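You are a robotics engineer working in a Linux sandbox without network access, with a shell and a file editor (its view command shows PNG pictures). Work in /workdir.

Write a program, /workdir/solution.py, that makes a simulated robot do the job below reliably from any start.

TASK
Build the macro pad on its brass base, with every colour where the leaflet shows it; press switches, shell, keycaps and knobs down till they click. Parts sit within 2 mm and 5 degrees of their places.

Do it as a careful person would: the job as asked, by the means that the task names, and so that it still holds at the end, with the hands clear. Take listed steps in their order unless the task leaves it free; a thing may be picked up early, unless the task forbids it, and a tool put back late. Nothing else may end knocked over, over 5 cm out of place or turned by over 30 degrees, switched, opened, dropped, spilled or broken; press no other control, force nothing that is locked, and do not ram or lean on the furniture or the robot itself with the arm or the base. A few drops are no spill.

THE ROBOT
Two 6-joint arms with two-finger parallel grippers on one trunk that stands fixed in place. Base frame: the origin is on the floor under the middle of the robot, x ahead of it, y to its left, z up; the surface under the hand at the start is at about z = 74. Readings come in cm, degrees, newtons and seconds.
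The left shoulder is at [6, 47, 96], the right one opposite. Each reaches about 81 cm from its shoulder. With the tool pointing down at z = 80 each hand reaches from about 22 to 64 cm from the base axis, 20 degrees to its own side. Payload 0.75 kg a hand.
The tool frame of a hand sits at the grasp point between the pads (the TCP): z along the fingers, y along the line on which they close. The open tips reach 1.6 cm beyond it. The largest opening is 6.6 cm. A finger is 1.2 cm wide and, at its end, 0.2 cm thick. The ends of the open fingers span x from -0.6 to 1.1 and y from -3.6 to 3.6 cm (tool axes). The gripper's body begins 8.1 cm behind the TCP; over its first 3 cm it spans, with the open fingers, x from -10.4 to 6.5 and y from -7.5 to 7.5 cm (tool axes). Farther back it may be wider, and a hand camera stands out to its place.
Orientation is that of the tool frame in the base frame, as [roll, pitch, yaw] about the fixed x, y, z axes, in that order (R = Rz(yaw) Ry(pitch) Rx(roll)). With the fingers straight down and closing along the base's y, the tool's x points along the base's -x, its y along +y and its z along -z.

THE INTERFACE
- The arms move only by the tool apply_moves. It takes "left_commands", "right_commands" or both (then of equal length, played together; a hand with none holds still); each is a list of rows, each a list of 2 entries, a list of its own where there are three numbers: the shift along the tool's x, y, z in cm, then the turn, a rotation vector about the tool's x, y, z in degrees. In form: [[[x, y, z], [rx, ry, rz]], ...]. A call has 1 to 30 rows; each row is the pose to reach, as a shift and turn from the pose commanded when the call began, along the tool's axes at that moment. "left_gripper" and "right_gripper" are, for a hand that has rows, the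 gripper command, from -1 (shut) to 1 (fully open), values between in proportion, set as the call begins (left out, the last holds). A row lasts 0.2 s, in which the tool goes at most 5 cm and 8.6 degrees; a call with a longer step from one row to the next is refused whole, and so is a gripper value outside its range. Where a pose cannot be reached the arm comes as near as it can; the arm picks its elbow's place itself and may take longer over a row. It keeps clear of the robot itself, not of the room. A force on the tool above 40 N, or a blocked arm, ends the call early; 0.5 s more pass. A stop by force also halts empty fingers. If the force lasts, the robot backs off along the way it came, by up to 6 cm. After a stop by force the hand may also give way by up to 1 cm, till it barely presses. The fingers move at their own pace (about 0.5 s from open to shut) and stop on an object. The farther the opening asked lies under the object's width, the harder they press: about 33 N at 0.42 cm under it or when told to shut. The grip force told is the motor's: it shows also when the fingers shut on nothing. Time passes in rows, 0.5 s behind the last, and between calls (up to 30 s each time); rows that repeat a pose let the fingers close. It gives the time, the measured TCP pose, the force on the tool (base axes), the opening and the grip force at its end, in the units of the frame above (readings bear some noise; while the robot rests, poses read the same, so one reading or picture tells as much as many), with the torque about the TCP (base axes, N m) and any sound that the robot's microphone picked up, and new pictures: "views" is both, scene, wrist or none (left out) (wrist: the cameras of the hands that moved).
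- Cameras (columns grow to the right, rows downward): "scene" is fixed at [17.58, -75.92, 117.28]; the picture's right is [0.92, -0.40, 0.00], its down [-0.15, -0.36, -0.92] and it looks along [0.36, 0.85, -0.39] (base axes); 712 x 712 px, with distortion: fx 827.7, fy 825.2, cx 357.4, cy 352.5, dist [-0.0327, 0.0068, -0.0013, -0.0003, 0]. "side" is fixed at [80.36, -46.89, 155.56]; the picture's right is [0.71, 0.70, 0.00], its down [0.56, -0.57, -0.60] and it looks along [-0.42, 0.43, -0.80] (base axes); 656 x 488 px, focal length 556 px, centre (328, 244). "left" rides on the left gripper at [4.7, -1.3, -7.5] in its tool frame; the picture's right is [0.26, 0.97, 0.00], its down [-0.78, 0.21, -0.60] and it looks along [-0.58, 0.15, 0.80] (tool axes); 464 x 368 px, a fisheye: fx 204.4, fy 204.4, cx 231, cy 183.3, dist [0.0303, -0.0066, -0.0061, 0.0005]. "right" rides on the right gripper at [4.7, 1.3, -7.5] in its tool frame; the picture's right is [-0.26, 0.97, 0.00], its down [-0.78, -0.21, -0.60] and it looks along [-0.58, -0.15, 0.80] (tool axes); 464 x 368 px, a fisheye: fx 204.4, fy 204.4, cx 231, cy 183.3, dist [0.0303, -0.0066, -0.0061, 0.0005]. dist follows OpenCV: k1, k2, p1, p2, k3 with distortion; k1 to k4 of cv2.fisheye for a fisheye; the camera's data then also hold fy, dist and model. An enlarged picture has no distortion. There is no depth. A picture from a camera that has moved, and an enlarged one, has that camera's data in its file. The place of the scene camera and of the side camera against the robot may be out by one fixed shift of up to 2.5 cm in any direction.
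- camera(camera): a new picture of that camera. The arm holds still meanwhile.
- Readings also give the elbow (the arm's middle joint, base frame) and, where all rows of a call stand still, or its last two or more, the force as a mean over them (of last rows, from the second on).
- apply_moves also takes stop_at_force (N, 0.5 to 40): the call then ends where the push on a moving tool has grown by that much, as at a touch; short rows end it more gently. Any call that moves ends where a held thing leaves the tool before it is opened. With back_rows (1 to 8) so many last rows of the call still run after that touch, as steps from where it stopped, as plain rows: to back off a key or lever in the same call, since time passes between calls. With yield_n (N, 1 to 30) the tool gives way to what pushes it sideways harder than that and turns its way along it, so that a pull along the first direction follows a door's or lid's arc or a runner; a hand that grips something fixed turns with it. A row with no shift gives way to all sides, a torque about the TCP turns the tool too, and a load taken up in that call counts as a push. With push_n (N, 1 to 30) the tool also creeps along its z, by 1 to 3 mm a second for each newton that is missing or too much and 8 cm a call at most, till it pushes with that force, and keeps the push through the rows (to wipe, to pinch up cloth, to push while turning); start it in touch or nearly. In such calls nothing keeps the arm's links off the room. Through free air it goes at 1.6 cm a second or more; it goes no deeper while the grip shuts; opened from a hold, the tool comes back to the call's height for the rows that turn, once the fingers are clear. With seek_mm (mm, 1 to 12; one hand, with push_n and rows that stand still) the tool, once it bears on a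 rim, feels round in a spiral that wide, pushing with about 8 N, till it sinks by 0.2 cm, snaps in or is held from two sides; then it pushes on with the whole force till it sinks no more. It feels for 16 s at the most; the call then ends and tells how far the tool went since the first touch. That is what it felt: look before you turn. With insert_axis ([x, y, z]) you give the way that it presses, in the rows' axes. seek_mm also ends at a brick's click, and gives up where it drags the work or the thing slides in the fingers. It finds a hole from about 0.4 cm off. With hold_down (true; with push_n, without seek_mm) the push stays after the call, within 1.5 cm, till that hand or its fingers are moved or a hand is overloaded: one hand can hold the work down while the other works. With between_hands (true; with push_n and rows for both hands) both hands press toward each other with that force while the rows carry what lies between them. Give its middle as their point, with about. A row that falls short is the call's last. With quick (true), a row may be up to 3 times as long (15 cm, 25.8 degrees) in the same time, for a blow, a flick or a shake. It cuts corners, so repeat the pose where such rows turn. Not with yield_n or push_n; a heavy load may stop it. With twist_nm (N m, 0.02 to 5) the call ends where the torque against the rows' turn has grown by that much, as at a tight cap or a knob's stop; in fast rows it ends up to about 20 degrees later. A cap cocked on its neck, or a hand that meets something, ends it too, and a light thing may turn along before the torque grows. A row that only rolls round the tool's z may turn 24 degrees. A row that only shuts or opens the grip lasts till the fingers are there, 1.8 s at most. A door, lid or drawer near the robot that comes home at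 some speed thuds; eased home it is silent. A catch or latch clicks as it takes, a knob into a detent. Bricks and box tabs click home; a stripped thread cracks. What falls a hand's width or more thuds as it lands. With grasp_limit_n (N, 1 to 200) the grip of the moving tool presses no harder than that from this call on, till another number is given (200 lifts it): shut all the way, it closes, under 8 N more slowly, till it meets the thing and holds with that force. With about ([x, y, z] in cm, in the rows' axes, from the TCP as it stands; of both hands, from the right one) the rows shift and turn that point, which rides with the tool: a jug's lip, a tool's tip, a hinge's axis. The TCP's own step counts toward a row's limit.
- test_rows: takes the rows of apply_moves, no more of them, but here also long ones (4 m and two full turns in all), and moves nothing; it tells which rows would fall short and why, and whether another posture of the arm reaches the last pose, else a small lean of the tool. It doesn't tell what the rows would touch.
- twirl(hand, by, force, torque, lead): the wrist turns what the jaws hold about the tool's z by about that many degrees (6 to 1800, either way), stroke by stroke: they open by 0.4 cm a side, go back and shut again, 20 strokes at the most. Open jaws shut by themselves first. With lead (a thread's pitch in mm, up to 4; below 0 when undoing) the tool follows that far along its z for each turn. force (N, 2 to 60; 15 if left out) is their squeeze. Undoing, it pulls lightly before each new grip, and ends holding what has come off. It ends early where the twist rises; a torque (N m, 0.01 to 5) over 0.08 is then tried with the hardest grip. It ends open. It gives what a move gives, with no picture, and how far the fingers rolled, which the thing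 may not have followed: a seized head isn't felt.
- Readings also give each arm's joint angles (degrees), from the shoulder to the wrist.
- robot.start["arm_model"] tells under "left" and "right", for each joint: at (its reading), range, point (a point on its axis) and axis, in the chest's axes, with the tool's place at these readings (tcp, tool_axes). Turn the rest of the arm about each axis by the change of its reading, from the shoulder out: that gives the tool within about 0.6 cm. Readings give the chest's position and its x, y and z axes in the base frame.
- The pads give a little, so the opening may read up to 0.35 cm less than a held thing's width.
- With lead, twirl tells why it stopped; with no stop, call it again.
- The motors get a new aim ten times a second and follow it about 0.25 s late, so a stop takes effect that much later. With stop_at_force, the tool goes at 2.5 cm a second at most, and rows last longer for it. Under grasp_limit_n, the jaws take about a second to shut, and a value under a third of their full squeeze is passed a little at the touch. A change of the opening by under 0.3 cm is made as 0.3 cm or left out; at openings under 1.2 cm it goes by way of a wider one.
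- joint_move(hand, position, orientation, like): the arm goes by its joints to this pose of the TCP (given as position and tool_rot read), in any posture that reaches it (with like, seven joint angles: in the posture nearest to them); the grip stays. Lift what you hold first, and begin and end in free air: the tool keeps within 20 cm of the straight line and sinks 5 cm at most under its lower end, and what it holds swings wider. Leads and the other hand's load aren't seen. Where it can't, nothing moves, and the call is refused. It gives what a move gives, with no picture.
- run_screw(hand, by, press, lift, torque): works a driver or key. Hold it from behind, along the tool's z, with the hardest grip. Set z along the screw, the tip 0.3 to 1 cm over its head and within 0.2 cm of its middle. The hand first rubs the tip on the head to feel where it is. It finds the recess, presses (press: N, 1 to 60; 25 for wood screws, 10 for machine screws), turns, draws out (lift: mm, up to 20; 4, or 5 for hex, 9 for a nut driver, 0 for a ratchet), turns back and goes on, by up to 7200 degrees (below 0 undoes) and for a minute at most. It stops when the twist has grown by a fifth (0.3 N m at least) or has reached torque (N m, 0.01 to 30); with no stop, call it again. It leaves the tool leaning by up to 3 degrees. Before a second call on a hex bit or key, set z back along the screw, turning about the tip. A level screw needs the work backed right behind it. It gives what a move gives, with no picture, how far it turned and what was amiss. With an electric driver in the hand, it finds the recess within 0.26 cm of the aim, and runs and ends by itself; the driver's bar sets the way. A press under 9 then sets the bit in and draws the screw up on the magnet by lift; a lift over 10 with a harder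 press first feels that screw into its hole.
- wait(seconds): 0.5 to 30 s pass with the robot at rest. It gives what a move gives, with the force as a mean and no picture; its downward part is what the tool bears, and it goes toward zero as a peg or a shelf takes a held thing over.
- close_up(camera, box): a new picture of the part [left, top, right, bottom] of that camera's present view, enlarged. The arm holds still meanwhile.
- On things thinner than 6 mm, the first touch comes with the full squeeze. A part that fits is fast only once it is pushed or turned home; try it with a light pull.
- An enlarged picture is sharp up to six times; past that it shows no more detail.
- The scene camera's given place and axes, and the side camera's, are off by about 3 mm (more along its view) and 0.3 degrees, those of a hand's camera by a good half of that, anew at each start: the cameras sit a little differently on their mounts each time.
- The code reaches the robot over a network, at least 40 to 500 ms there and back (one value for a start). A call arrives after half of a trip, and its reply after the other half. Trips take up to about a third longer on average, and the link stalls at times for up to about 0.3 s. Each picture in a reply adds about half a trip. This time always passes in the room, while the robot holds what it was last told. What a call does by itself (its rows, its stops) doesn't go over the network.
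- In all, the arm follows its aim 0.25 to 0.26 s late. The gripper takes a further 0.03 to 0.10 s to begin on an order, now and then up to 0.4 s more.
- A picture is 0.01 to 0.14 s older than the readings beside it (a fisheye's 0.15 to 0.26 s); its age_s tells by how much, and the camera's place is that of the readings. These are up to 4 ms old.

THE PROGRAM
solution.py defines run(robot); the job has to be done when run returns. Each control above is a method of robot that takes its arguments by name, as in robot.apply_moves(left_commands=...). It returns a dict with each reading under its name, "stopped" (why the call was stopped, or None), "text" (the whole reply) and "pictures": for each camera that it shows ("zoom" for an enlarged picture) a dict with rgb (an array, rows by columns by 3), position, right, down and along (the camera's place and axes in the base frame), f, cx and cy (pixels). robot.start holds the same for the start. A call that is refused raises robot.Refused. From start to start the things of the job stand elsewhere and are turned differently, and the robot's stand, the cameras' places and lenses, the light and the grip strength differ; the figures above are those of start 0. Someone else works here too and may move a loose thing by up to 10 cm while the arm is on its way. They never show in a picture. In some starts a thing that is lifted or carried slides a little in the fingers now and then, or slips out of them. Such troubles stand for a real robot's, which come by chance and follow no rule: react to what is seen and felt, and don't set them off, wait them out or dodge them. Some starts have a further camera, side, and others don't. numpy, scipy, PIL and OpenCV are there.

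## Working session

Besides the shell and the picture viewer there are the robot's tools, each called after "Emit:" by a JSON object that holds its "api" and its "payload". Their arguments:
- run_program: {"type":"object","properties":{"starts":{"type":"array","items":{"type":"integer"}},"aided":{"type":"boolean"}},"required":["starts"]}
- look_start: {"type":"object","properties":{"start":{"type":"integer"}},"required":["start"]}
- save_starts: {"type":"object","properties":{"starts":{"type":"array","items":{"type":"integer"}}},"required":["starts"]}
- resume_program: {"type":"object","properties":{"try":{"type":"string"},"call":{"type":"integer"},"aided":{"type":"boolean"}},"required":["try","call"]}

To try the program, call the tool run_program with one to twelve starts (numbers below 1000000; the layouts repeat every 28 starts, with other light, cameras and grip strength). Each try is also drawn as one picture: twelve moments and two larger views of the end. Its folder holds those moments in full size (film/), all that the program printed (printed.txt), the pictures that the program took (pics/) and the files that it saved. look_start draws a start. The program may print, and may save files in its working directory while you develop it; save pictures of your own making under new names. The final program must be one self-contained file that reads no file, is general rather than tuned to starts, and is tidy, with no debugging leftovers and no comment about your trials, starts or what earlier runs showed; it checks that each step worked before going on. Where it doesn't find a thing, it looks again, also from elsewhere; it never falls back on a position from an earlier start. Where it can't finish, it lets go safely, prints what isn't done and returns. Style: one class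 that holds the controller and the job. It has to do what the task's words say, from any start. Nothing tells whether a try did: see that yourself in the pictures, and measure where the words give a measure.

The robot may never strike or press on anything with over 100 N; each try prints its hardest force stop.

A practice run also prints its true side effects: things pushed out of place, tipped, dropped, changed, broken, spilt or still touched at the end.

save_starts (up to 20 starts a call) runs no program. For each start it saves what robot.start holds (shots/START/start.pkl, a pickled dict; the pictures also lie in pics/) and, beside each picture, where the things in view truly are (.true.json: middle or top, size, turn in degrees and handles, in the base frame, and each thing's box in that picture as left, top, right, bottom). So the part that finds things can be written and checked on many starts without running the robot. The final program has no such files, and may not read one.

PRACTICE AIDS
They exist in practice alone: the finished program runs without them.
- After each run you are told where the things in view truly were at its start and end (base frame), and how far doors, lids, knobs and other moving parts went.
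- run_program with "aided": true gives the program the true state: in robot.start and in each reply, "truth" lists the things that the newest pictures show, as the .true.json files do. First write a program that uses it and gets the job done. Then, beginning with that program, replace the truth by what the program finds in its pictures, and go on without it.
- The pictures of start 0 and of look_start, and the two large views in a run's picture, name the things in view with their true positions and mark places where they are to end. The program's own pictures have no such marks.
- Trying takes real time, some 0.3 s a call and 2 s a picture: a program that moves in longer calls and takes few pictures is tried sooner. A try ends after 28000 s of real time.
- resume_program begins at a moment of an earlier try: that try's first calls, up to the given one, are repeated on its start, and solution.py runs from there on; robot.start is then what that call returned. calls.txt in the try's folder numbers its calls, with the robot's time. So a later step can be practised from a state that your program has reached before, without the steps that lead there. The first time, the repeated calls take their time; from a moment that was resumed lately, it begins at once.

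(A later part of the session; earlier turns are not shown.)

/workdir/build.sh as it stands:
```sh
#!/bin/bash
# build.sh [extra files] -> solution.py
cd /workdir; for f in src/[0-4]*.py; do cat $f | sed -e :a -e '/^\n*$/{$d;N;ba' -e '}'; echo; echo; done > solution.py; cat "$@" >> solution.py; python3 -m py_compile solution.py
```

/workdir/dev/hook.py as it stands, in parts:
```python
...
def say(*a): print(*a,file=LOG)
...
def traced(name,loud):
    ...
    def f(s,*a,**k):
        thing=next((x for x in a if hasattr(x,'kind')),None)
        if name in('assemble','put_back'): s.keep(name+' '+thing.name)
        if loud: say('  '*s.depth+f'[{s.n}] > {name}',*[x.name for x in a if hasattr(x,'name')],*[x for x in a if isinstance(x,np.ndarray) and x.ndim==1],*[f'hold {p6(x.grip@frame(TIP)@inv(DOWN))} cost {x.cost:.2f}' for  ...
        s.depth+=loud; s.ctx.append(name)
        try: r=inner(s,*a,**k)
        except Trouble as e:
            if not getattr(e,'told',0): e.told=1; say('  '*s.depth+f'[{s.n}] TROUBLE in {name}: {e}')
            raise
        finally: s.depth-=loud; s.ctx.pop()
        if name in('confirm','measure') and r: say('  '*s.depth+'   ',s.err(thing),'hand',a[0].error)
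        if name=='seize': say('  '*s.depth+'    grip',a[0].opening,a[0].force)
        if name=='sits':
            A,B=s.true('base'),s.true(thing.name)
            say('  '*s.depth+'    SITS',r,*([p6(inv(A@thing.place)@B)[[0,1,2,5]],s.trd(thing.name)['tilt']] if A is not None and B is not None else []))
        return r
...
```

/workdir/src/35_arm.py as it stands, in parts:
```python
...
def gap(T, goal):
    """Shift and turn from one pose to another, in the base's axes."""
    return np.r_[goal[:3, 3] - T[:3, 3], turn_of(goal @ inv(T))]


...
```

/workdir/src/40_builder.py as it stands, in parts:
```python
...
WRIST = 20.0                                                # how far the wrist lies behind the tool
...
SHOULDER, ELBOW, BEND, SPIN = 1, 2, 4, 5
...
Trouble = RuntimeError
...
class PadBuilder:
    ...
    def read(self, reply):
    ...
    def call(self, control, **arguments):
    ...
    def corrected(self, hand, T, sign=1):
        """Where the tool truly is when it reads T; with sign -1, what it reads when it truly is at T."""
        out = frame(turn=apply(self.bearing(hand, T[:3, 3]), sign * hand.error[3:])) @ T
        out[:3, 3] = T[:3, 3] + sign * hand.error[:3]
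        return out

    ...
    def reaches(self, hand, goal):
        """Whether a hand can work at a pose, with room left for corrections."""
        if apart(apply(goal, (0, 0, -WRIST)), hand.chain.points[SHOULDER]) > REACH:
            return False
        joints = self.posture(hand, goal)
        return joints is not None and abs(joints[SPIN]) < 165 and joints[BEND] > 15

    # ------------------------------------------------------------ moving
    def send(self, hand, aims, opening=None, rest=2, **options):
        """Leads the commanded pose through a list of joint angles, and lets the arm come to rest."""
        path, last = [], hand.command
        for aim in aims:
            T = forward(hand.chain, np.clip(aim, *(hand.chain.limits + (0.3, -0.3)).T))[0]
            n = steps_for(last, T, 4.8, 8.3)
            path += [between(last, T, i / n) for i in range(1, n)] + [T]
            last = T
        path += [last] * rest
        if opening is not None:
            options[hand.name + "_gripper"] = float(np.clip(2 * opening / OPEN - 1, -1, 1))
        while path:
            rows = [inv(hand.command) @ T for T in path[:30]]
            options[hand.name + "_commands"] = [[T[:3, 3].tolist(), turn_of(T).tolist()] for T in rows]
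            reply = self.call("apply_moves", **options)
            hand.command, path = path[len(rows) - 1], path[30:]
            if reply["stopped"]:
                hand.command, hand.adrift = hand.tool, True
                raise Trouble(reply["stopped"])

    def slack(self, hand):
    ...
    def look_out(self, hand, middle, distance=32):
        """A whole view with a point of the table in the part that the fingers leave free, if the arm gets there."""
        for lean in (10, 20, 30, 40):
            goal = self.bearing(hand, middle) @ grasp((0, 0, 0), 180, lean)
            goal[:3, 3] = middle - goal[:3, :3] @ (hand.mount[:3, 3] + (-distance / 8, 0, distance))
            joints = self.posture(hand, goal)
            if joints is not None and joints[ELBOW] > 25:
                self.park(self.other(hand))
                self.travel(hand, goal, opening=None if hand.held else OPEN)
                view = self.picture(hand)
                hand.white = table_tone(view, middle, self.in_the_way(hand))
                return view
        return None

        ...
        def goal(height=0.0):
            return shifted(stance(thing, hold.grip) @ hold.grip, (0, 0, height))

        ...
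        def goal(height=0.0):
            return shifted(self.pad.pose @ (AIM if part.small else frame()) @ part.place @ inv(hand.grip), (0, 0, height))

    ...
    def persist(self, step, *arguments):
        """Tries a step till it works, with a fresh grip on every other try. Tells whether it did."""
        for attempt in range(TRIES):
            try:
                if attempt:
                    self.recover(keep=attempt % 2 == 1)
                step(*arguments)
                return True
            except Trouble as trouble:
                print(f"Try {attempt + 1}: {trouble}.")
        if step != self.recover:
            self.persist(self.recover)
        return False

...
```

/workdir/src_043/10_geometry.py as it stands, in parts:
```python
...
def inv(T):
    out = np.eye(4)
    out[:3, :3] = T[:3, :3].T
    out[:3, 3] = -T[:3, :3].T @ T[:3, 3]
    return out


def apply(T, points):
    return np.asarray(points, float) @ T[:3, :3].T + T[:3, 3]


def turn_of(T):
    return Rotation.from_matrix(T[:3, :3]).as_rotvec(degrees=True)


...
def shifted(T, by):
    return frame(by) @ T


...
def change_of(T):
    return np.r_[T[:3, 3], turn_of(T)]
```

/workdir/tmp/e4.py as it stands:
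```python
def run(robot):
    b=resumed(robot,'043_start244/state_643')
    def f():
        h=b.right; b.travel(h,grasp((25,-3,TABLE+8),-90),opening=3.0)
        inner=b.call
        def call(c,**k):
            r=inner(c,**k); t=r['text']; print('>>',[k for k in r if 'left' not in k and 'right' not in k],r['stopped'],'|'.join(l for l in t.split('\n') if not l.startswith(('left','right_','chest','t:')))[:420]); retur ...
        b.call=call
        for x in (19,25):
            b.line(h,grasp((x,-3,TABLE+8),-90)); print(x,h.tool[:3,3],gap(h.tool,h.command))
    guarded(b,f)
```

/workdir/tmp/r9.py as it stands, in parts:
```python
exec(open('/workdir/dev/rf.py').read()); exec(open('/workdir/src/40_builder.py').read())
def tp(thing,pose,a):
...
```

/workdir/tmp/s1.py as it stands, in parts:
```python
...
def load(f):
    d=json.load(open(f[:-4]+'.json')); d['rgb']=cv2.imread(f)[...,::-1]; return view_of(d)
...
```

```bash
cd /workdir && sed -i 's/grasp((25,-3,TABLE+8),-90),opening/grasp((24,-16,TABLE+3),-90),opening/; s/grasp((x,-3,TABLE+8),-90)/grasp((x,-16,TABLE+3),-90)/; s/for x in (19,25)/for x in (20,18,25)/' tmp/e4.py && ./build.sh dev/hook.py tmp/e4.py
```

```text
(no output)
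```

Emit:
{"api": "resume_program", "payload": {"try": "043_start244", "call": 643}}

```text
start 244: the program ran to its end; ended at 1010 s after 5 calls; force stops 0; side effects: none; picture: runs/049_start244/film.png
truly, at the start (base frame, cm): green pad board middle [55.0, 31.5, 76.4], turned -90.0 degrees; silver pad plate middle [63.1, 31.5, 75.4], turned -90.0 degrees; cream pad shell middle [45.8, 27.3, 76.2], turned -69.0 degrees; teal pad switch middle [56.5, -25.7, 75.8], turned -90.0 degrees; orange pad switch middle [56.5, -13.1, 75.8], turned -90.0 degrees; purple pad switch middle [56.5, -29.9, 75.8], turned -90.0 degrees; pink pad switch middle [56.5, -17.3, 75.8], turned -90.0 degrees; white pad switch middle [56.5, -21.5, 75.8], turned -90.0 degrees; red pad keycap middle [51.5, -17.1, 75.0], turned -90.0 degrees; yellow pad keycap middle [51.5, -30.3, 75.0], turned -90.0 degrees; green pad keycap middle [51.5, -21.5, 75.0], turned -90.0 degrees; blue pad keycap middle [51.5, -12.7, 75.0], turned -90.0 degrees; grey pad keycap middle [51.5, -25.9, 75.0], turned -90.0 degrees; gold pad knob middle [46.5, -25.0, 75.1], turned -90.0 degrees; silver pad knob middle [46.5, -18.0, 75.1], turned -90.0 degrees; brass pad base middle [49.0, 5.0, 75.1], turned -90.0 degrees
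truly, at the end (base frame, cm): green pad board middle [29.0, -2.5, 76.7], turned -84.0 degrees; silver pad plate middle [29.0, -2.5, 76.0], turned -84.0 degrees; cream pad shell middle [28.9, -2.5, 75.9], turned -84.0 degrees; teal pad switch middle [28.3, 3.9, 76.3], turned -84.0 degrees; orange pad switch middle [28.5, 2.0, 76.3], turned -84.0 degrees; purple pad switch middle [28.7, 0.1, 76.3], turned -84.0 degrees; pink pad switch middle [28.9, -1.8, 76.3], turned -84.0 degrees; white pad switch middle [29.1, -3.7, 76.3], turned -84.0 degrees; red pad keycap middle [20.1, -0.3, 74.9], turned 94.0 degrees; yellow pad keycap middle [47.3, -33.8, 75.0], turned -90.0 degrees; green pad keycap middle [47.3, -25.0, 75.0], turned -90.0 degrees; blue pad keycap middle [47.2, -16.2, 75.0], turned -90.0 degrees; grey pad keycap middle [47.3, -29.4, 75.0], turned -90.0 degrees; gold pad knob middle [42.3, -28.5, 75.1], turned -90.0 degrees; silver pad knob middle [42.3, -21.5, 75.1], turned -90.0 degrees; brass pad base middle [28.9, -2.5, 75.1], turned -84.0 degrees
>> ['stopped', 'text', 't', 'chest position', 'chest axes', 'pictures'] None right hand out of reach, approached as far as the arm can: row 2 (row 2: the arm would meet the robot's body; short by 1.1 cm and 0.0 degrees)|right joints allow a turn about the tool's z of: [0.0, 0.0]
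20 [ 21.45 -15.25  79.14] [-1.    0.62  1.24  2.05 -1.1  -0.33]
>> ['stopped', 'text', 't', 'chest position', 'chest axes', 'pictures'] None right hand out of reach, approached as far as the arm can: row 1 (row 1: the arm would meet the robot's body; short by 0.4 cm and 0.0 degrees)|right joints allow a turn about the tool's z of: [0.0, 0.0]
18 [ 21.44 -15.26  79.15] [-2.98  0.61  1.19  1.94 -1.16 -0.1 ]
>> ['stopped', 'text', 't', 'chest position', 'chest axes', 'pictures'] None right joints allow a turn about the tool's z of: [210.0, -140.0]
25 [ 28.3  -15.41  78.82] [-2.82  0.25  0.28  0.33 -0.51  0.49]
```

```bash
cd /workdir
cat > tmp/g1.py <<'E'
exec(open('/workdir/dev/rf.py').read())
for run in sorted(glob.glob(f'/workdir/runs/{sys.argv[1]}*')):
    J=pickle.load(open(run+'/joints.pkl','rb')); out=[]
    for h in (0,1):
        g=np.array([gap(J[k][2][h][2],J[k+1][2][h][3]) for k in range(len(J)-1)])
        out.append(np.abs(g).max(0).round(1))
    print(run[-3:],*out)
E
python3 -W ignore tmp/g1.py 043; python3 -W ignore tmp/g1.py 037
```

```text
224 [1.6 1.4 3.6 3.5 3.5 2.9] [1.  1.  3.3 3.3 3.3 0.5]
225 [1.7 1.4 3.7 3.3 3.8 3.1] [1.2 1.4 3.3 3.5 3.5 0.6]
231 [1.7 1.4 3.6 3.4 3.7 1.5] [1.  0.9 3.2 3.1 3.1 0.6]
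236 [2.9 2.3 3.5 3.5 3.2 6.1] [1.1 1.  3.6 3.5 3.2 0.6]
237 [1.  1.  3.2 3.2 3.2 0.7] [2.  1.7 3.2 3.2 3.2 3.3]
243 [2.1 2.1 3.8 3.3 3.5 3.7] [1.2 1.  3.5 3.3 3.5 0.5]
244 [1.7 1.2 3.6 3.4 3.6 2.1] [1.1 0.9 3.4 3.2 3.5 0.6]
247 [1.9 1.4 3.5 3.5 3.2 1.7] [1.1 0.9 3.3 3.4 3.  0.5]
248 [1.7 1.5 3.6 3.4 3.1 1.4] [0.9 1.  3.4 3.4 3.1 0.5]
249 [1.8 1.5 3.6 3.2 3.4 2.9] [1.1 1.3 3.4 3.5 3.3 0.5]
250 [1.  1.2 3.5 3.3 3.2 0.6] [1.6 1.3 3.4 3.3 3.4 2.4]
251 [1.6 1.6 3.7 3.5 3.6 2.6] [1.2 1.  3.3 3.4 3.3 0.8]
183 [1.5 1.4 3.5 3.3 3.7 1.3] [1.  1.4 3.4 3.6 3.1 0.6]
184 [2.2 1.8 3.8 3.5 3.4 3.1] [1.1 1.  3.3 3.2 3.3 0.5]
185 [1.3 1.6 3.7 3.3 3.7 2.9] [1.2 1.1 3.8 3.8 3.5 0.7]
188 [1.5 1.5 3.5 3.5 3.7 2.7] [1.  1.  3.5 3.5 3.4 0.6]
189 [2.  1.7 3.6 3.3 3.2 3.5] [1.  1.1 3.3 3.4 3.3 0.5]
190 [1.9 2.  3.6 3.4 3.7 3.4] [1.2 1.  3.4 3.6 3.3 0.6]
202 [2.1 2.  3.9 3.4 3.7 3.9] [1.1 0.9 3.4 3.4 2.8 0.7]
209 [1.1 1.  3.5 3.3 3.3 0.6] [1.5 1.5 3.4 3.4 3.3 3. ]
```

```bash
cd /workdir && python3 - <<'E'
p='src/40_builder.py'; s=open(p).read()
def rep(a,b):
    global s
    assert s.count(a)==1,a
    s=s.replace(a,b)
rep('''        return joints is not None and abs(joints[SPIN]) < 165 and joints[BEND] > 15
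''','''        return joints is not None and abs(joints[SPIN]) < 165 and joints[BEND] > 15 and self.keeps_clear(hand, goal)

    def keeps_clear(self, hand, goal):
        """Whether the arm stays off the robot's own body at a pose, and a little nearer."""
        if min(goal[0, 3], apply(goal, (0, 0, -WRIST))[0]) > 27:
            return True
        rows = rows_for(hand.command, [shifted(self.corrected(hand, goal, -1), (-0.8, 0, 0))])
        return "no clear posture" not in self.call("test_rows", **{hand.name + "_commands": rows})["text"]
''')
rep('''            rows = [inv(hand.command) @ T for T in path[:30]]
            options[hand.name + "_commands"] = [[T[:3, 3].tolist(), turn_of(T).tolist()] for T in rows]
            reply = self.call("apply_moves", **options)
            hand.command, path = path[len(rows) - 1], path[30:]
            if reply["stopped"]:
                hand.command, hand.adrift = hand.tool, True
                raise Trouble(reply["stopped"])
''','''            options[hand.name + "_commands"] = rows_for(hand.command, path[:30])
            reply = self.call("apply_moves", **options)
            hand.command, path = path[:30][-1], path[30:]
            if reply["stopped"] or "out of reach" in reply["text"]:
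                hand.command, hand.adrift = hand.tool, True
                raise Trouble(reply["stopped"] or f"the {hand.name} hand fell short")
''')
rep('''            if joints is not None and joints[ELBOW] > 25:
''','''            if joints is not None and joints[ELBOW] > 25 and self.keeps_clear(hand, goal):
''')
rep('''            except Trouble as trouble:
                print(f"Try''','''            except Exception as trouble:
                print(f"Try''')
open(p,'w').write(s)
p='src/35_arm.py'; s=open(p).read()
s=s.rstrip()+'''


def rows_for(start, poses):
    """Poses as rows of a move: shifts and turns along the axes of the pose that it starts from."""
    return [change_of(inv(start) @ T).reshape(2, 3).tolist() for T in poses]
'''
open(p,'w').write(s)
p='dev/hook.py'; s=open(p).read()
rep('''        except Trouble as e:
            if not getattr(e,'told',0): e.told=1; say('  '*s.depth+f'[{s.n}] TROUBLE in {name}: {e}')
''','''        except Exception as e:
            if not getattr(e,'told',0): e.told=1; say('  '*s.depth+f'[{s.n}] TROUBLE in {name}: {e}','' if type(e) is Trouble else traceback.format_exc())
''')
open(p,'w').write(s)
E
grep -h -B1 -A12 "held thing left" runs/03[3-7]*/log.txt runs/043*/log.txt | grep "STOPPED\|track_down\|search\|MOVED" | cut -c1-130 | head -40; ./build.sh dev/hook.py tmp/full.py; rm -rf src_050; cp -r src src_050
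```

```text
   STOPPED 106 stopped in row 5 (left hand): the held thing left the tool; the commanded pose is now the measured one
   STOPPED 181 stopped in row 13 (left hand): the held thing left the tool; the commanded pose is now the measured one
   STOPPED 158 stopped in row 5 (left hand): the held thing left the tool; the commanded pose is now the measured one
   STOPPED 253 stopped in row 8 (left hand): the held thing left the tool; the commanded pose is now the measured one
   STOPPED 167 stopped in row 7 (left hand): the held thing left the tool; the commanded pose is now the measured one
   STOPPED 509 stopped in row 6 (left hand): the held thing left the tool; the commanded pose is now the measured one
   STOPPED 479 stopped in row 3 (right hand): the held thing left the tool; the commanded pose is now the measured one
   STOPPED 825 stopped in row 9 (right hand): the held thing left the tool; the commanded pose is now the measured one
   STOPPED 804 stopped in row 16 (right hand): the held thing left the tool; the commanded pose is now the measured one
   STOPPED 607 stopped in row 4 (left hand): the held thing left the tool; the commanded pose is now the measured one
   STOPPED 497 stopped in row 5 (right hand): the held thing left the tool; the commanded pose is now the measured one
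   STOPPED 716 stopped in row 6 (right hand): the held thing left the tool; the commanded pose is now the measured one
   STOPPED 314 stopped in row 4 (right hand): the held thing left the tool; the commanded pose is now the measured one
   STOPPED 639 stopped in row 4 (right hand): the held thing left the tool; the commanded pose is now the measured one
    [643] > track_down right red keycap [28.03  3.52 78.76]
   STOPPED 455 stopped in row 16 (right hand): the held thing left the tool; the commanded pose is now the measured one
```

Emit:
{"api": "run_program", "payload": {"starts": [236,251,252,253,254,255,256,257,258,259,260,261], "aided": true}}

```text
start 236: the program ran to its end; ended at 1600 s after 1022 calls; force stops 0; side effects: none; picture: runs/050_start236/film.png
truly, at the start (base frame, cm): green pad board middle [55.0, 41.5, 76.4], turned -90.0 degrees; silver pad plate middle [63.1, 41.5, 75.4], turned -90.0 degrees; cream pad shell middle [46.8, 39.2, 76.0], turned 91.0 degrees; teal pad switch middle [56.5, -15.7, 75.8], turned -90.0 degrees; orange pad switch middle [56.5, -3.1, 75.8], turned -90.0 degrees; purple pad switch middle [56.5, -19.9, 75.8], turned -90.0 degrees; pink pad switch middle [56.5, -7.3, 75.8], turned -90.0 degrees; white pad switch middle [56.5, -11.5, 75.8], turned -90.0 degrees; red pad keycap middle [51.5, -7.1, 75.0], turned -90.0 degrees; yellow pad keycap middle [51.5, -20.3, 75.0], turned -90.0 degrees; green pad keycap middle [51.5, -11.5, 75.0], turned -90.0 degrees; blue pad keycap middle [51.5, -2.7, 75.0], turned -90.0 degrees; grey pad keycap middle [51.5, -15.9, 75.0], turned -90.0 degrees; gold pad knob middle [46.5, -15.0, 75.1], turned -90.0 degrees; silver pad knob middle [46.5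, -8.0, 75.1], turned -90.0 degrees; black key parts tray middle [51.5, -11.5, 74.7], turned -90.0 degrees
truly, at the end (base frame, cm): green pad board middle [49.1, 14.9, 76.7], turned -91.0 degrees; silver pad plate middle [49.1, 14.9, 76.0], turned -91.0 degrees; cream pad shell middle [49.1, 14.9, 75.9], turned -91.0 degrees; teal pad switch middle [49.2, 21.3, 76.3], turned -91.0 degrees; orange pad switch middle [49.1, 19.4, 76.3], turned -91.0 degrees; purple pad switch middle [49.1, 17.5, 76.3], turned -91.0 degrees; pink pad switch middle [49.1, 15.6, 76.3], turned -91.0 degrees; white pad switch middle [49.0, 13.7, 76.3], turned -91.0 degrees; red pad keycap middle [49.2, 21.3, 77.3], turned -91.0 degrees; yellow pad keycap middle [49.1, 19.4, 77.3], turned -91.0 degrees; green pad keycap middle [49.1, 17.5, 77.3], turned -91.0 degrees; blue pad keycap middle [49.1, 15.6, 77.3], turned -91.0 degrees; grey pad keycap middle [49.0, 13.7, 77.3], turned -92.0 degrees; gold pad knob middle [49.0, 11.0, 77.6], turned -90.0 degrees; silver pad knob middle [48.9, 8.2, 77.6], turned -90.0 degrees; teal t-shirt middle [37.9, -58.6, 78.6], its own corners (two of the hem, then the upper outer ends) [[47.7, -62.9, 74.2], [44.5, -61.0, 74.1], [47.6, -54.6, 77.0], [47.5, -56.0, 74.4]], the middle of its top edge [32.0, -56.5, 81.9], 12% lying open
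The macro pad is built.

start 251: the program ran to its end; ended at 2118 s after 1242 calls; force stops 2, the hardest at 41 N; side effects: none; picture: runs/050_start251/film.png
truly, at the start (base frame, cm): green pad board middle [60.0, 31.5, 76.4], turned -90.0 degrees; silver pad plate middle [68.1, 31.5, 75.4], turned -90.0 degrees; cream pad shell middle [47.9, 31.0, 76.2], turned 123.0 degrees; teal pad switch middle [61.6, -26.0, 75.8], turned -89.0 degrees; orange pad switch middle [61.3, -13.4, 75.8], turned -89.0 degrees; purple pad switch middle [61.7, -30.2, 75.8], turned -89.0 degrees; pink pad switch middle [61.4, -17.6, 75.8], turned -89.0 degrees; white pad switch middle [61.5, -21.8, 75.8], turned -89.0 degrees; red pad keycap middle [56.4, -17.5, 75.0], turned -89.0 degrees; yellow pad keycap middle [56.7, -30.7, 75.0], turned -89.0 degrees; green pad keycap middle [56.5, -21.9, 75.0], turned -89.0 degrees; blue pad keycap middle [56.3, -13.1, 75.0], turned -89.0 degrees; grey pad keycap middle [56.6, -26.3, 75.0], turned -89.0 degrees; gold pad knob middle [51.6, -25.5, 75.1], turned -89.0 degrees; silver pad knob middle [51.4, -18.5, 75.1], turned -89.0 degrees; black key parts tray middle [56.5, -21.9, 74.7], turned -89.0 degrees
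truly, at the end (base frame, cm): green pad board middle [53.5, 4.6, 76.7], turned -93.0 degrees; silver pad plate middle [53.5, 4.6, 76.0], turned -93.0 degrees; cream pad shell middle [53.5, 4.6, 75.9], turned -93.0 degrees; teal pad switch middle [53.9, 11.0, 76.3], turned -93.0 degrees; orange pad switch middle [53.8, 9.1, 76.3], turned -92.0 degrees; purple pad switch middle [53.7, 7.2, 76.3], turned -93.0 degrees; pink pad switch middle [53.5, 5.3, 76.3], turned -93.0 degrees; white pad switch middle [53.4, 3.4, 76.3], turned 87.0 degrees; red pad keycap middle [53.9, 11.0, 77.3], turned -94.0 degrees; yellow pad keycap middle [53.8, 9.1, 77.3], turned -93.0 degrees; green pad keycap middle [53.7, 7.2, 77.3], turned -94.0 degrees; blue pad keycap middle [53.5, 5.3, 77.3], turned -94.0 degrees; grey pad keycap middle [53.4, 3.4, 77.3], turned -93.0 degrees; gold pad knob middle [53.3, 0.7, 77.6], turned -89.0 degrees; silver pad knob middle [53.2, -2.1, 77.6], turned -89.0 degrees; black key parts tray middle [56.0, -22.8, 74.7], turned -90.0 degrees
Try 1: stopped in row 1 (right hand): the force on the tool passed its limit at 40 N (the readings are from after the stop); the commanded pose is now the measured one.
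Try 2: stopped in row 11 (right hand): the held thing left the tool; the commanded pose is now the measured one.
Try 3: stopped in row 4 (right hand): the force on the tool passed its limit at 41 N (the readings are from after the stop); the commanded pose is now the measured one.
Try 4: the white switch isn't where it was.
The macro pad is built.

start 252: the program ran to its end; ended at 2171 s after 1188 calls; force stops 0; side effects: none; picture: runs/050_start252/film.png
truly, at the start (base frame, cm): green pad board middle [55.0, 26.5, 76.4], turned -90.0 degrees; silver pad plate middle [63.1, 26.5, 75.4], turned -90.0 degrees; cream pad shell middle [43.0, 28.6, 76.2], turned 95.0 degrees; teal pad switch middle [55.8, -31.2, 75.8], turned -90.0 degrees; orange pad switch middle [55.8, -18.6, 75.8], turned -90.0 degrees; purple pad switch middle [55.8, -35.4, 75.8], turned -90.0 degrees; pink pad switch middle [55.8, -22.8, 75.8], turned -90.0 degrees; white pad switch middle [55.8, -27.0, 75.8], turned -90.0 degrees; red pad keycap middle [50.8, -22.6, 75.0], turned -90.0 degrees; yellow pad keycap middle [50.8, -35.8, 75.0], turned -90.0 degrees; green pad keycap middle [50.8, -27.0, 75.0], turned -90.0 degrees; blue pad keycap middle [50.8, -18.2, 75.0], turned -90.0 degrees; grey pad keycap middle [50.8, -31.4, 75.0], turned -90.0 degrees; gold pad knob middle [45.8, -30.5, 75.1], turned -90.0 degrees; silver pad knob middle [45.8, -23.5, 75.1], turned -90.0 degrees; black key parts tray middle [50.8, -27.0, 74.7], turned -90.0 degrees
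truly, at the end (base frame, cm): green pad board middle [48.2, -0.1, 76.7], turned -97.0 degrees; silver pad plate middle [48.2, -0.1, 76.0], turned -97.0 degrees; cream pad shell middle [48.3, -0.1, 75.9], turned -96.0 degrees; teal pad switch middle [49.0, 6.2, 76.3], turned -97.0 degrees; orange pad switch middle [48.8, 4.3, 76.3], turned 173.0 degrees; purple pad switch middle [48.5, 2.5, 76.3], turned -97.0 degrees; pink pad switch middle [48.3, 0.6, 76.3], turned -97.0 degrees; white pad switch middle [48.1, -1.3, 76.3], turned -97.0 degrees; red pad keycap middle [49.0, 6.2, 77.3], turned -97.0 degrees; yellow pad keycap middle [48.8, 4.3, 77.3], turned -97.0 degrees; green pad keycap middle [48.5, 2.5, 77.3], turned -97.0 degrees; blue pad keycap middle [48.3, 0.6, 77.3], turned -97.0 degrees; grey pad keycap middle [48.1, -1.3, 77.3], turned -97.0 degrees; gold pad knob middle [47.8, -4.0, 77.6], turned -95.0 degrees; silver pad knob middle [47.4, -6.8, 77.6], turned -78.0 degrees; black key parts tray middle [50.4, -27.0, 74.7], turned -90.0 degrees
Try 1: stopped in row 7 (left hand): the held thing left the tool; the commanded pose is now the measured one.
The macro pad is built.

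start 253: the program ran to its end; ended at 1632 s after 1071 calls; force stops 0; side effects: none; picture: runs/050_start253/film.png
truly, at the start (base frame, cm): green pad board middle [56.6, 17.2, 76.5], turned -91.0 degrees; silver pad plate middle [63.1, 26.5, 75.4], turned -90.0 degrees; cream pad shell middle [43.3, 26.4, 76.1], turned 10.0 degrees; teal pad switch middle [56.5, -30.7, 75.8], turned -90.0 degrees; orange pad switch middle [56.5, -18.1, 75.8], turned -90.0 degrees; purple pad switch middle [56.5, -34.9, 75.8], turned -90.0 degrees; pink pad switch middle [56.5, -22.3, 75.8], turned -90.0 degrees; white pad switch middle [56.5, -26.5, 75.8], turned -90.0 degrees; red pad keycap middle [51.5, -22.1, 75.0], turned -90.0 degrees; yellow pad keycap middle [51.5, -35.3, 75.0], turned -90.0 degrees; green pad keycap middle [51.5, -26.5, 75.0], turned -90.0 degrees; blue pad keycap middle [51.5, -17.7, 75.0], turned -90.0 degrees; grey pad keycap middle [51.5, -30.9, 75.0], turned -90.0 degrees; gold pad knob middle [46.5, -30.0, 75.1], turned -90.0 degrees; silver pad knob middle [46.5, -23.0, 75.1], turned -90.0 degrees; black key parts tray middle [51.5, -26.5, 74.7], turned -90.0 degrees
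truly, at the end (base frame, cm): green pad board middle [48.8, -0.4, 76.7], turned -92.0 degrees; silver pad plate middle [48.8, -0.4, 76.0], turned -92.0 degrees; cream pad shell middle [48.8, -0.4, 75.9], turned -92.0 degrees; teal pad switch middle [49.1, 6.0, 76.3], turned -92.0 degrees; orange pad switch middle [49.0, 4.1, 76.3], turned -91.0 degrees; purple pad switch middle [48.9, 2.2, 76.3], turned -92.0 degrees; pink pad switch middle [48.8, 0.3, 76.3], turned -92.0 degrees; white pad switch middle [48.7, -1.6, 76.3], turned -92.0 degrees; red pad keycap middle [49.1, 6.0, 77.3], turned -92.0 degrees; yellow pad keycap middle [49.0, 4.1, 77.3], turned -93.0 degrees; green pad keycap middle [48.9, 2.2, 77.3], turned -92.0 degrees; blue pad keycap middle [48.8, 0.3, 77.3], turned -93.0 degrees; grey pad keycap middle [48.7, -1.6, 77.3], turned -93.0 degrees; gold pad knob middle [48.6, -4.3, 77.6], turned -91.0 degrees; silver pad knob middle [48.5, -7.1, 77.6], turned -92.0 degrees; black key parts tray middle [50.6, -27.5, 74.7], turned -89.0 degrees
The macro pad is built.

start 254: the program ran to its end; ended at 1622 s after 1018 calls; force stops 0; side effects: none; picture: runs/050_start254/film.png
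truly, at the start (base frame, cm): green pad board middle [56.0, 26.2, 76.5], turned -86.0 degrees; silver pad plate middle [63.1, 36.5, 75.4], turned -90.0 degrees; cream pad shell middle [42.5, 36.9, 76.2], turned -66.0 degrees; teal pad switch middle [55.4, -21.0, 75.8], turned -94.0 degrees; orange pad switch middle [56.3, -8.4, 75.8], turned -94.0 degrees; purple pad switch middle [55.1, -25.2, 75.8], turned -94.0 degrees; pink pad switch middle [56.0, -12.6, 75.8], turned -94.0 degrees; white pad switch middle [55.7, -16.8, 75.8], turned -94.0 degrees; red pad keycap middle [51.0, -12.1, 75.0], turned -94.0 degrees; yellow pad keycap middle [50.1, -25.2, 75.0], turned -94.0 degrees; green pad keycap middle [50.7, -16.5, 75.0], turned -94.0 degrees; blue pad keycap middle [51.3, -7.7, 75.0], turned -94.0 degrees; grey pad keycap middle [50.4, -20.9, 75.0], turned -94.0 degrees; gold pad knob middle [45.5, -19.6, 75.1], turned -94.0 degrees; silver pad knob middle [46.0, -12.6, 75.1], turned -94.0 degrees; brass pad base middle [49.0, 10.0, 75.1], turned -90.0 degrees
truly, at the end (base frame, cm): green pad board middle [48.9, 9.7, 76.7], turned -91.0 degrees; silver pad plate middle [48.9, 9.7, 76.0], turned -91.0 degrees; cream pad shell middle [49.0, 9.7, 75.9], turned -91.0 degrees; teal pad switch middle [49.1, 16.1, 76.3], turned -91.0 degrees; orange pad switch middle [49.0, 14.2, 76.3], turned -91.0 degrees; purple pad switch middle [49.0, 12.3, 76.3], turned -91.0 degrees; pink pad switch middle [49.0, 10.4, 76.3], turned -91.0 degrees; white pad switch middle [48.9, 8.5, 76.3], turned -91.0 degrees; red pad keycap middle [49.1, 16.1, 77.3], turned -92.0 degrees; yellow pad keycap middle [49.0, 14.2, 77.3], turned -91.0 degrees; green pad keycap middle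 [49.0, 12.3, 77.3], turned -92.0 degrees; blue pad keycap middle [49.0, 10.4, 77.3], turned -92.0 degrees; grey pad keycap middle [48.9, 8.5, 77.3], turned -91.0 degrees; gold pad knob middle [48.8, 5.8, 77.6], turned -96.0 degrees; silver pad knob middle [48.8, 3.0, 77.6], turned -95.0 degrees; black case parts tray middle [52.5, 36.4, 74.7], turned -89.0 degrees
The macro pad is built.

start 255: the program ran to its end; ended at 1601 s after 987 calls; force stops 0; side effects: none; picture: runs/050_start255/film.png
truly, at the start (base frame, cm): green pad board middle [55.0, 26.5, 76.4], turned -90.0 degrees; silver pad plate middle [63.1, 26.5, 75.4], turned -90.0 degrees; cream pad shell middle [46.9, 26.5, 76.0], turned -90.0 degrees; teal pad switch middle [55.3, -32.2, 75.8], turned -94.0 degrees; orange pad switch middle [56.1, -19.6, 75.8], turned -94.0 degrees; purple pad switch middle [55.0, -36.4, 75.8], turned -94.0 degrees; pink pad switch middle [55.8, -23.8, 75.8], turned -94.0 degrees; white pad switch middle [55.5, -28.0, 75.8], turned -94.0 degrees; red pad keycap middle [50.9, -23.3, 75.0], turned -94.0 degrees; yellow pad keycap middle [49.9, -36.4, 75.0], turned -94.0 degrees; green pad keycap middle [50.6, -27.7, 75.0], turned -94.0 degrees; blue pad keycap middle [51.2, -18.9, 75.0], turned -94.0 degrees; grey pad keycap middle [50.3, -32.1, 75.0], turned -94.0 degrees; gold pad knob middle [45.3, -30.8, 75.1], turned -94.0 degrees; silver pad knob middle [45.8, -23.8, 75.1], turned -94.0 degrees; black key parts tray middle [50.6, -27.7, 74.7], turned -94.0 degrees
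truly, at the end (base frame, cm): green pad board middle [48.9, -0.3, 76.7], turned -95.0 degrees; silver pad plate middle [48.9, -0.3, 76.0], turned -95.0 degrees; cream pad shell middle [48.9, -0.3, 75.9], turned -95.0 degrees; teal pad switch middle [49.4, 6.0, 76.3], turned -95.0 degrees; orange pad switch middle [49.3, 4.1, 76.3], turned -95.0 degrees; purple pad switch middle [49.1, 2.2, 76.3], turned -95.0 degrees; pink pad switch middle [49.0, 0.4, 76.3], turned -95.0 degrees; white pad switch middle [48.8, -1.5, 76.3], turned -95.0 degrees; red pad keycap middle [49.4, 6.0, 77.3], turned -95.0 degrees; yellow pad keycap middle [49.3, 4.1, 77.3], turned -95.0 degrees; green pad keycap middle [49.1, 2.2, 77.3], turned -95.0 degrees; blue pad keycap middle [49.0, 0.4, 77.3], turned -95.0 degrees; grey pad keycap middle [48.8, -1.5, 77.3], turned -95.0 degrees; gold pad knob middle [48.6, -4.2, 77.6], turned -104.0 degrees; silver pad knob middle [48.4, -7.0, 77.6], turned -103.0 degrees; black key parts tray middle [50.6, -27.7, 74.7], turned -94.0 degrees
The macro pad is built.

start 256: the program ran to its end; ended at 1833 s after 1161 calls; force stops 0; side effects: none; picture: runs/050_start256/film.png
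truly, at the start (base frame, cm): green pad board middle [55.0, 26.5, 76.4], turned -90.0 degrees; silver pad plate middle [63.1, 26.5, 75.4], turned -90.0 degrees; cream pad shell middle [46.9, 26.5, 76.0], turned -90.0 degrees; teal pad switch middle [56.0, -31.7, 75.8], turned -89.0 degrees; orange pad switch middle [55.8, -19.1, 75.8], turned -89.0 degrees; purple pad switch middle [56.1, -35.9, 75.8], turned -89.0 degrees; pink pad switch middle [55.9, -23.3, 75.8], turned -89.0 degrees; white pad switch middle [55.9, -27.5, 75.8], turned -89.0 degrees; red pad keycap middle [50.9, -23.2, 75.0], turned -89.0 degrees; yellow pad keycap middle [51.1, -36.4, 75.0], turned -89.0 degrees; green pad keycap middle [50.9, -27.6, 75.0], turned -89.0 degrees; blue pad keycap middle [50.8, -18.8, 75.0], turned -89.0 degrees; grey pad keycap middle [51.0, -32.0, 75.0], turned -89.0 degrees; gold pad knob middle [46.0, -31.2, 75.1], turned -89.0 degrees; silver pad knob middle [45.9, -24.2, 75.1], turned -89.0 degrees; black key parts tray middle [50.9, -27.6, 74.7], turned -89.0 degrees
truly, at the end (base frame, cm): green pad board middle [48.6, -0.3, 76.7], turned -97.0 degrees; silver pad plate middle [48.6, -0.3, 76.0], turned -97.0 degrees; cream pad shell middle [48.6, -0.3, 75.9], turned -96.0 degrees; teal pad switch middle [49.3, 6.1, 76.3], turned -97.0 degrees; orange pad switch middle [49.1, 4.2, 76.3], turned -97.0 degrees; purple pad switch middle [48.9, 2.3, 76.3], turned -97.0 degrees; pink pad switch middle [48.7, 0.4, 76.3], turned -97.0 degrees; white pad switch middle [48.5, -1.5, 76.3], turned -7.0 degrees; red pad keycap middle [49.3, 6.1, 77.3], turned -97.0 degrees; yellow pad keycap middle [49.1, 4.2, 77.3], turned -97.0 degrees; green pad keycap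 middle [48.9, 2.3, 77.3], turned 83.0 degrees; blue pad keycap middle [48.7, 0.4, 77.3], turned -97.0 degrees; grey pad keycap middle [48.5, -1.5, 77.3], turned -97.0 degrees; gold pad knob middle [48.2, -4.2, 77.6], turned -97.0 degrees; silver pad knob middle [47.8, -6.9, 77.6], turned -97.0 degrees; black key parts tray middle [50.8, -27.6, 74.7], turned -89.0 degrees
Try 1: stopped in row 15 (right hand): the held thing left the tool; the commanded pose is now the measured one.
Try 2: the green keycap isn't where it was.
The macro pad is built.

start 257: the program ran to its end; ended at 2343 s after 1253 calls; force stops 0; side effects: none; picture: runs/050_start257/film.png
truly, at the start (base frame, cm): green pad board middle [60.0, 31.5, 76.4], turned -90.0 degrees; silver pad plate middle [68.1, 31.5, 75.4], turned -90.0 degrees; cream pad shell middle [51.9, 31.5, 76.0], turned -90.0 degrees; teal pad switch middle [61.8, -26.0, 75.8], turned -87.0 degrees; orange pad switch middle [61.2, -13.4, 75.8], turned -87.0 degrees; purple pad switch middle [62.0, -30.2, 75.8], turned -87.0 degrees; pink pad switch middle [61.4, -17.6, 75.8], turned -87.0 degrees; white pad switch middle [61.6, -21.8, 75.8], turned -87.0 degrees; red pad keycap middle [56.4, -17.6, 75.0], turned -87.0 degrees; yellow pad keycap middle [57.0, -30.8, 75.0], turned -87.0 degrees; green pad keycap middle [56.6, -22.0, 75.0], turned -87.0 degrees; blue pad keycap middle [56.2, -13.2, 75.0], turned -87.0 degrees; grey pad keycap middle [56.8, -26.4, 75.0], turned -87.0 degrees; gold pad knob middle [51.8, -25.7, 75.1], turned -87.0 degrees; silver pad knob middle [51.4, -18.7, 75.1], turned -87.0 degrees; black key parts tray middle [56.6, -22.0, 74.7], turned -87.0 degrees
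truly, at the end (base frame, cm): green pad board middle [53.4, 4.7, 76.7], turned -97.0 degrees; silver pad plate middle [53.4, 4.7, 76.0], turned -97.0 degrees; cream pad shell middle [53.4, 4.7, 75.9], turned -97.0 degrees; teal pad switch middle [54.1, 11.0, 76.3], turned -97.0 degrees; orange pad switch middle [53.9, 9.2, 76.3], turned -97.0 degrees; purple pad switch middle [53.7, 7.3, 76.3], turned -97.0 degrees; pink pad switch middle [53.5, 5.4, 76.3], turned -97.0 degrees; white pad switch middle [53.2, 3.5, 76.3], turned -96.0 degrees; red pad keycap middle [54.1, 11.0, 77.3], turned -97.0 degrees; yellow pad keycap middle [53.9, 9.2, 77.3], turned -97.0 degrees; green pad keycap middle [53.7, 7.3, 77.3], turned -97.0 degrees; blue pad keycap middle [53.5, 5.4, 77.3], turned -97.0 degrees; grey pad keycap middle [53.2, 3.5, 77.3], turned -97.0 degrees; gold pad knob middle [52.9, 0.8, 77.6], turned -97.0 degrees; silver pad knob middle [52.6, -2.0, 77.6], turned -98.0 degrees; black key parts tray middle [57.1, -22.7, 74.7], turned -86.0 degrees
Try 1: the red keycap doesn't go down.
Try 2: the red keycap was gripped too low or askew.
The macro pad is built.

start 258: the program ran to its end; ended at 1778 s after 1139 calls; force stops 0; side effects: none; picture: runs/050_start258/film.png
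truly, at the start (base frame, cm): green pad board middle [59.9, 33.7, 76.4], turned -78.0 degrees; silver pad plate middle [68.1, 31.5, 75.4], turned -90.0 degrees; cream pad shell middle [51.9, 31.5, 76.0], turned -90.0 degrees; teal pad switch middle [61.5, -25.7, 75.8], turned -90.0 degrees; orange pad switch middle [61.5, -13.1, 75.8], turned -90.0 degrees; purple pad switch middle [61.5, -29.9, 75.8], turned -90.0 degrees; pink pad switch middle [61.5, -17.3, 75.8], turned -90.0 degrees; white pad switch middle [61.5, -21.5, 75.8], turned -90.0 degrees; red pad keycap middle [56.5, -17.1, 75.0], turned -90.0 degrees; yellow pad keycap middle [56.5, -30.3, 75.0], turned -90.0 degrees; green pad keycap middle [56.5, -21.5, 75.0], turned -90.0 degrees; blue pad keycap middle [56.5, -12.7, 75.0], turned -90.0 degrees; grey pad keycap middle [56.5, -25.9, 75.0], turned -90.0 degrees; gold pad knob middle [51.5, -25.0, 75.1], turned -90.0 degrees; silver pad knob middle [51.5, -18.0, 75.1], turned -90.0 degrees; brass pad base middle [54.0, 5.0, 75.1], turned -90.0 degrees
truly, at the end (base frame, cm): green pad board middle [53.6, 4.7, 76.7], turned -94.0 degrees; silver pad plate middle [53.6, 4.7, 76.0], turned -94.0 degrees; cream pad shell middle [53.6, 4.7, 75.9], turned -94.0 degrees; teal pad switch middle [54.0, 11.1, 76.3], turned -94.0 degrees; orange pad switch middle [53.9, 9.2, 76.3], turned -94.0 degrees; purple pad switch middle [53.8, 7.3, 76.3], turned -94.0 degrees; pink pad switch middle [53.6, 5.4, 76.3], turned -94.0 degrees; white pad switch middle [53.5, 3.5, 76.3], turned -94.0 degrees; red pad keycap middle [54.0, 11.1, 77.3], turned -95.0 degrees; yellow pad keycap middle [53.9, 9.2, 77.3], turned -95.0 degrees; green pad keycap middle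 [53.8, 7.3, 77.3], turned -94.0 degrees; blue pad keycap middle [53.6, 5.4, 77.3], turned -94.0 degrees; grey pad keycap middle [53.5, 3.5, 77.3], turned -95.0 degrees; gold pad knob middle [53.3, 0.8, 77.6], turned -93.0 degrees; silver pad knob middle [53.1, -2.0, 77.6], turned -93.0 degrees; black key parts tray middle [56.7, -20.4, 74.7], turned -88.0 degrees
The macro pad is built.

start 259: the program ran to its end; ended at 1626 s after 999 calls; force stops 0; side effects: none; picture: runs/050_start259/film.png
truly, at the start (base frame, cm): green pad board middle [55.6, 41.6, 76.4], turned -86.0 degrees; silver pad plate middle [63.1, 36.5, 75.4], turned -90.0 degrees; cream pad shell middle [46.5, 30.8, 76.0], turned 97.0 degrees; teal pad switch middle [55.5, -22.4, 75.8], turned -94.0 degrees; orange pad switch middle [56.3, -9.8, 75.8], turned -94.0 degrees; purple pad switch middle [55.2, -26.6, 75.8], turned -94.0 degrees; pink pad switch middle [56.0, -14.0, 75.8], turned -94.0 degrees; white pad switch middle [55.8, -18.2, 75.8], turned -94.0 degrees; red pad keycap middle [51.1, -13.5, 75.0], turned -94.0 degrees; yellow pad keycap middle [50.2, -26.7, 75.0], turned -94.0 degrees; green pad keycap middle [50.8, -17.9, 75.0], turned -94.0 degrees; blue pad keycap middle [51.3, -9.1, 75.0], turned -94.0 degrees; grey pad keycap middle [50.5, -22.3, 75.0], turned -94.0 degrees; gold pad knob middle [45.6, -21.1, 75.1], turned -94.0 degrees; silver pad knob middle [46.0, -14.1, 75.1], turned -94.0 degrees; black key parts tray middle [50.8, -17.9, 74.7], turned -94.0 degrees
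truly, at the end (base frame, cm): green pad board middle [49.1, 10.4, 76.7], turned -90.0 degrees; silver pad plate middle [49.1, 10.4, 76.0], turned -90.0 degrees; cream pad shell middle [49.1, 10.4, 75.9], turned -90.0 degrees; teal pad switch middle [49.1, 16.8, 76.3], turned -90.0 degrees; orange pad switch middle [49.1, 14.9, 76.3], turned -90.0 degrees; purple pad switch middle [49.1, 13.0, 76.3], turned -90.0 degrees; pink pad switch middle [49.1, 11.1, 76.3], turned -90.0 degrees; white pad switch middle [49.1, 9.2, 76.3], turned -90.0 degrees; red pad keycap middle [49.1, 16.8, 77.3], turned -90.0 degrees; yellow pad keycap middle [49.1, 14.9, 77.3], turned -90.0 degrees; green pad keycap middle [49.1, 13.0, 77.3], turned -90.0 degrees; blue pad keycap middle [49.1, 11.1, 77.3], turned -90.0 degrees; grey pad keycap middle [49.1, 9.2, 77.3], turned -90.0 degrees; gold pad knob middle [49.1, 6.5, 77.6], turned -91.0 degrees; silver pad knob middle [49.1, 3.7, 77.6], turned -90.0 degrees; black case parts tray middle [52.4, 36.7, 74.7], turned -90.0 degrees
The macro pad is built.

start 260: the program ran to its end; ended at 2311 s after 1312 calls; force stops 0; side effects: none; picture: runs/050_start260/film.png
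truly, at the start (base frame, cm): green pad board middle [55.0, 26.5, 76.4], turned -90.0 degrees; silver pad plate middle [63.1, 26.5, 75.4], turned -90.0 degrees; cream pad shell middle [44.2, 20.0, 76.1], turned -117.0 degrees; teal pad switch middle [56.1, -31.3, 75.8], turned -92.0 degrees; orange pad switch middle [56.6, -18.7, 75.8], turned -92.0 degrees; purple pad switch middle [55.9, -35.5, 75.8], turned -92.0 degrees; pink pad switch middle [56.4, -22.9, 75.8], turned -92.0 degrees; white pad switch middle [56.3, -27.1, 75.8], turned -92.0 degrees; red pad keycap middle [51.4, -22.5, 75.0], turned -92.0 degrees; yellow pad keycap middle [50.9, -35.7, 75.0], turned -92.0 degrees; green pad keycap middle [51.3, -26.9, 75.0], turned -92.0 degrees; blue pad keycap middle [51.6, -18.1, 75.0], turned -92.0 degrees; grey pad keycap middle [51.1, -31.3, 75.0], turned -92.0 degrees; gold pad knob middle [46.1, -30.2, 75.1], turned -92.0 degrees; silver pad knob middle [46.4, -23.2, 75.1], turned -92.0 degrees; brass pad base middle [49.0, 0.0, 75.1], turned -90.0 degrees
truly, at the end (base frame, cm): green pad board middle [48.8, -0.5, 76.7], turned -91.0 degrees; silver pad plate middle [48.8, -0.5, 76.0], turned -91.0 degrees; cream pad shell middle [48.8, -0.4, 75.9], turned -91.0 degrees; teal pad switch middle [49.0, 5.9, 76.3], turned -91.0 degrees; orange pad switch middle [48.9, 4.0, 76.3], turned -91.0 degrees; purple pad switch middle [48.9, 2.1, 76.3], turned -91.0 degrees; pink pad switch middle [48.9, 0.2, 76.3], turned -91.0 degrees; white pad switch middle [48.8, -1.7, 76.3], turned -91.0 degrees; red pad keycap middle [49.0, 5.9, 77.3], turned -91.0 degrees; yellow pad keycap middle [48.9, 4.0, 77.3], turned -91.0 degrees; green pad keycap middle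 [48.9, 2.1, 77.3], turned -91.0 degrees; blue pad keycap middle [48.9, 0.2, 77.3], turned -91.0 degrees; grey pad keycap middle [48.8, -1.7, 77.3], turned -91.0 degrees; gold pad knob middle [48.8, -4.4, 77.6], turned -92.0 degrees; silver pad knob middle [48.7, -7.2, 77.6], turned -92.0 degrees; black key parts tray middle [49.5, -28.7, 74.7], turned -92.0 degrees
Try 1: the white switch doesn't slide into its place.
Try 2: the white switch doesn't slide into its place.
Try 1: the yellow keycap doesn't slide into its place.
The macro pad is built.

start 261: the program ran to its end; ended at 1857 s after 1159 calls; force stops 0; side effects: none; picture: runs/050_start261/film.png
truly, at the start (base frame, cm): green pad board middle [55.0, 41.5, 76.4], turned -90.0 degrees; silver pad plate middle [63.1, 41.5, 75.4], turned -90.0 degrees; cream pad shell middle [45.2, 41.8, 76.1], turned -101.0 degrees; teal pad switch middle [56.5, -15.7, 75.8], turned -90.0 degrees; orange pad switch middle [56.5, -3.1, 75.8], turned -90.0 degrees; purple pad switch middle [56.5, -19.9, 75.8], turned -90.0 degrees; pink pad switch middle [56.5, -7.3, 75.8], turned -90.0 degrees; white pad switch middle [56.5, -11.5, 75.8], turned -90.0 degrees; red pad keycap middle [51.5, -7.1, 75.0], turned -90.0 degrees; yellow pad keycap middle [51.5, -20.3, 75.0], turned -90.0 degrees; green pad keycap middle [51.5, -11.5, 75.0], turned -90.0 degrees; blue pad keycap middle [51.5, -2.7, 75.0], turned -90.0 degrees; grey pad keycap middle [51.5, -15.9, 75.0], turned -90.0 degrees; gold pad knob middle [46.5, -15.0, 75.1], turned -90.0 degrees; silver pad knob middle [46.5, -8.0, 75.1], turned -90.0 degrees; black key parts tray middle [51.5, -11.5, 74.7], turned -90.0 degrees
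truly, at the end (base frame, cm): green pad board middle [48.9, 14.9, 76.7], turned -91.0 degrees; silver pad plate middle [48.9, 14.8, 76.0], turned -91.0 degrees; cream pad shell middle [48.9, 14.8, 75.9], turned -91.0 degrees; teal pad switch middle [49.0, 21.2, 76.3], turned -91.0 degrees; orange pad switch middle [48.9, 19.3, 76.3], turned -1.0 degrees; purple pad switch middle [48.9, 17.4, 76.3], turned -90.0 degrees; pink pad switch middle [48.9, 15.5, 76.3], turned -91.0 degrees; white pad switch middle [48.8, 13.6, 76.3], turned -91.0 degrees; red pad keycap middle [49.0, 21.2, 77.3], turned -91.0 degrees; yellow pad keycap middle [48.9, 19.3, 77.3], turned -92.0 degrees; green pad keycap middle [48.9, 17.4, 77.3], turned -91.0 degrees; blue pad keycap middle [48.9, 15.5, 77.3], turned -91.0 degrees; grey pad keycap middle [48.8, 13.6, 77.3], turned -91.0 degrees; gold pad knob middle [48.8, 11.0, 77.6], turned -88.0 degrees; silver pad knob middle [48.7, 8.2, 77.6], turned -89.0 degrees; teal t-shirt middle [37.9, -58.6, 78.6], its own corners (two of the hem, then the upper outer ends) [[47.7, -62.9, 74.2], [44.5, -61.0, 74.1], [47.5, -54.6, 77.0], [47.5, -56.1, 74.4]], the middle of its top edge [32.0, -56.5, 81.9], 12% lying open
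Try 1: stopped in row 4 (right hand): the held thing left the tool; the commanded pose is now the measured one.
The macro pad is built.
```

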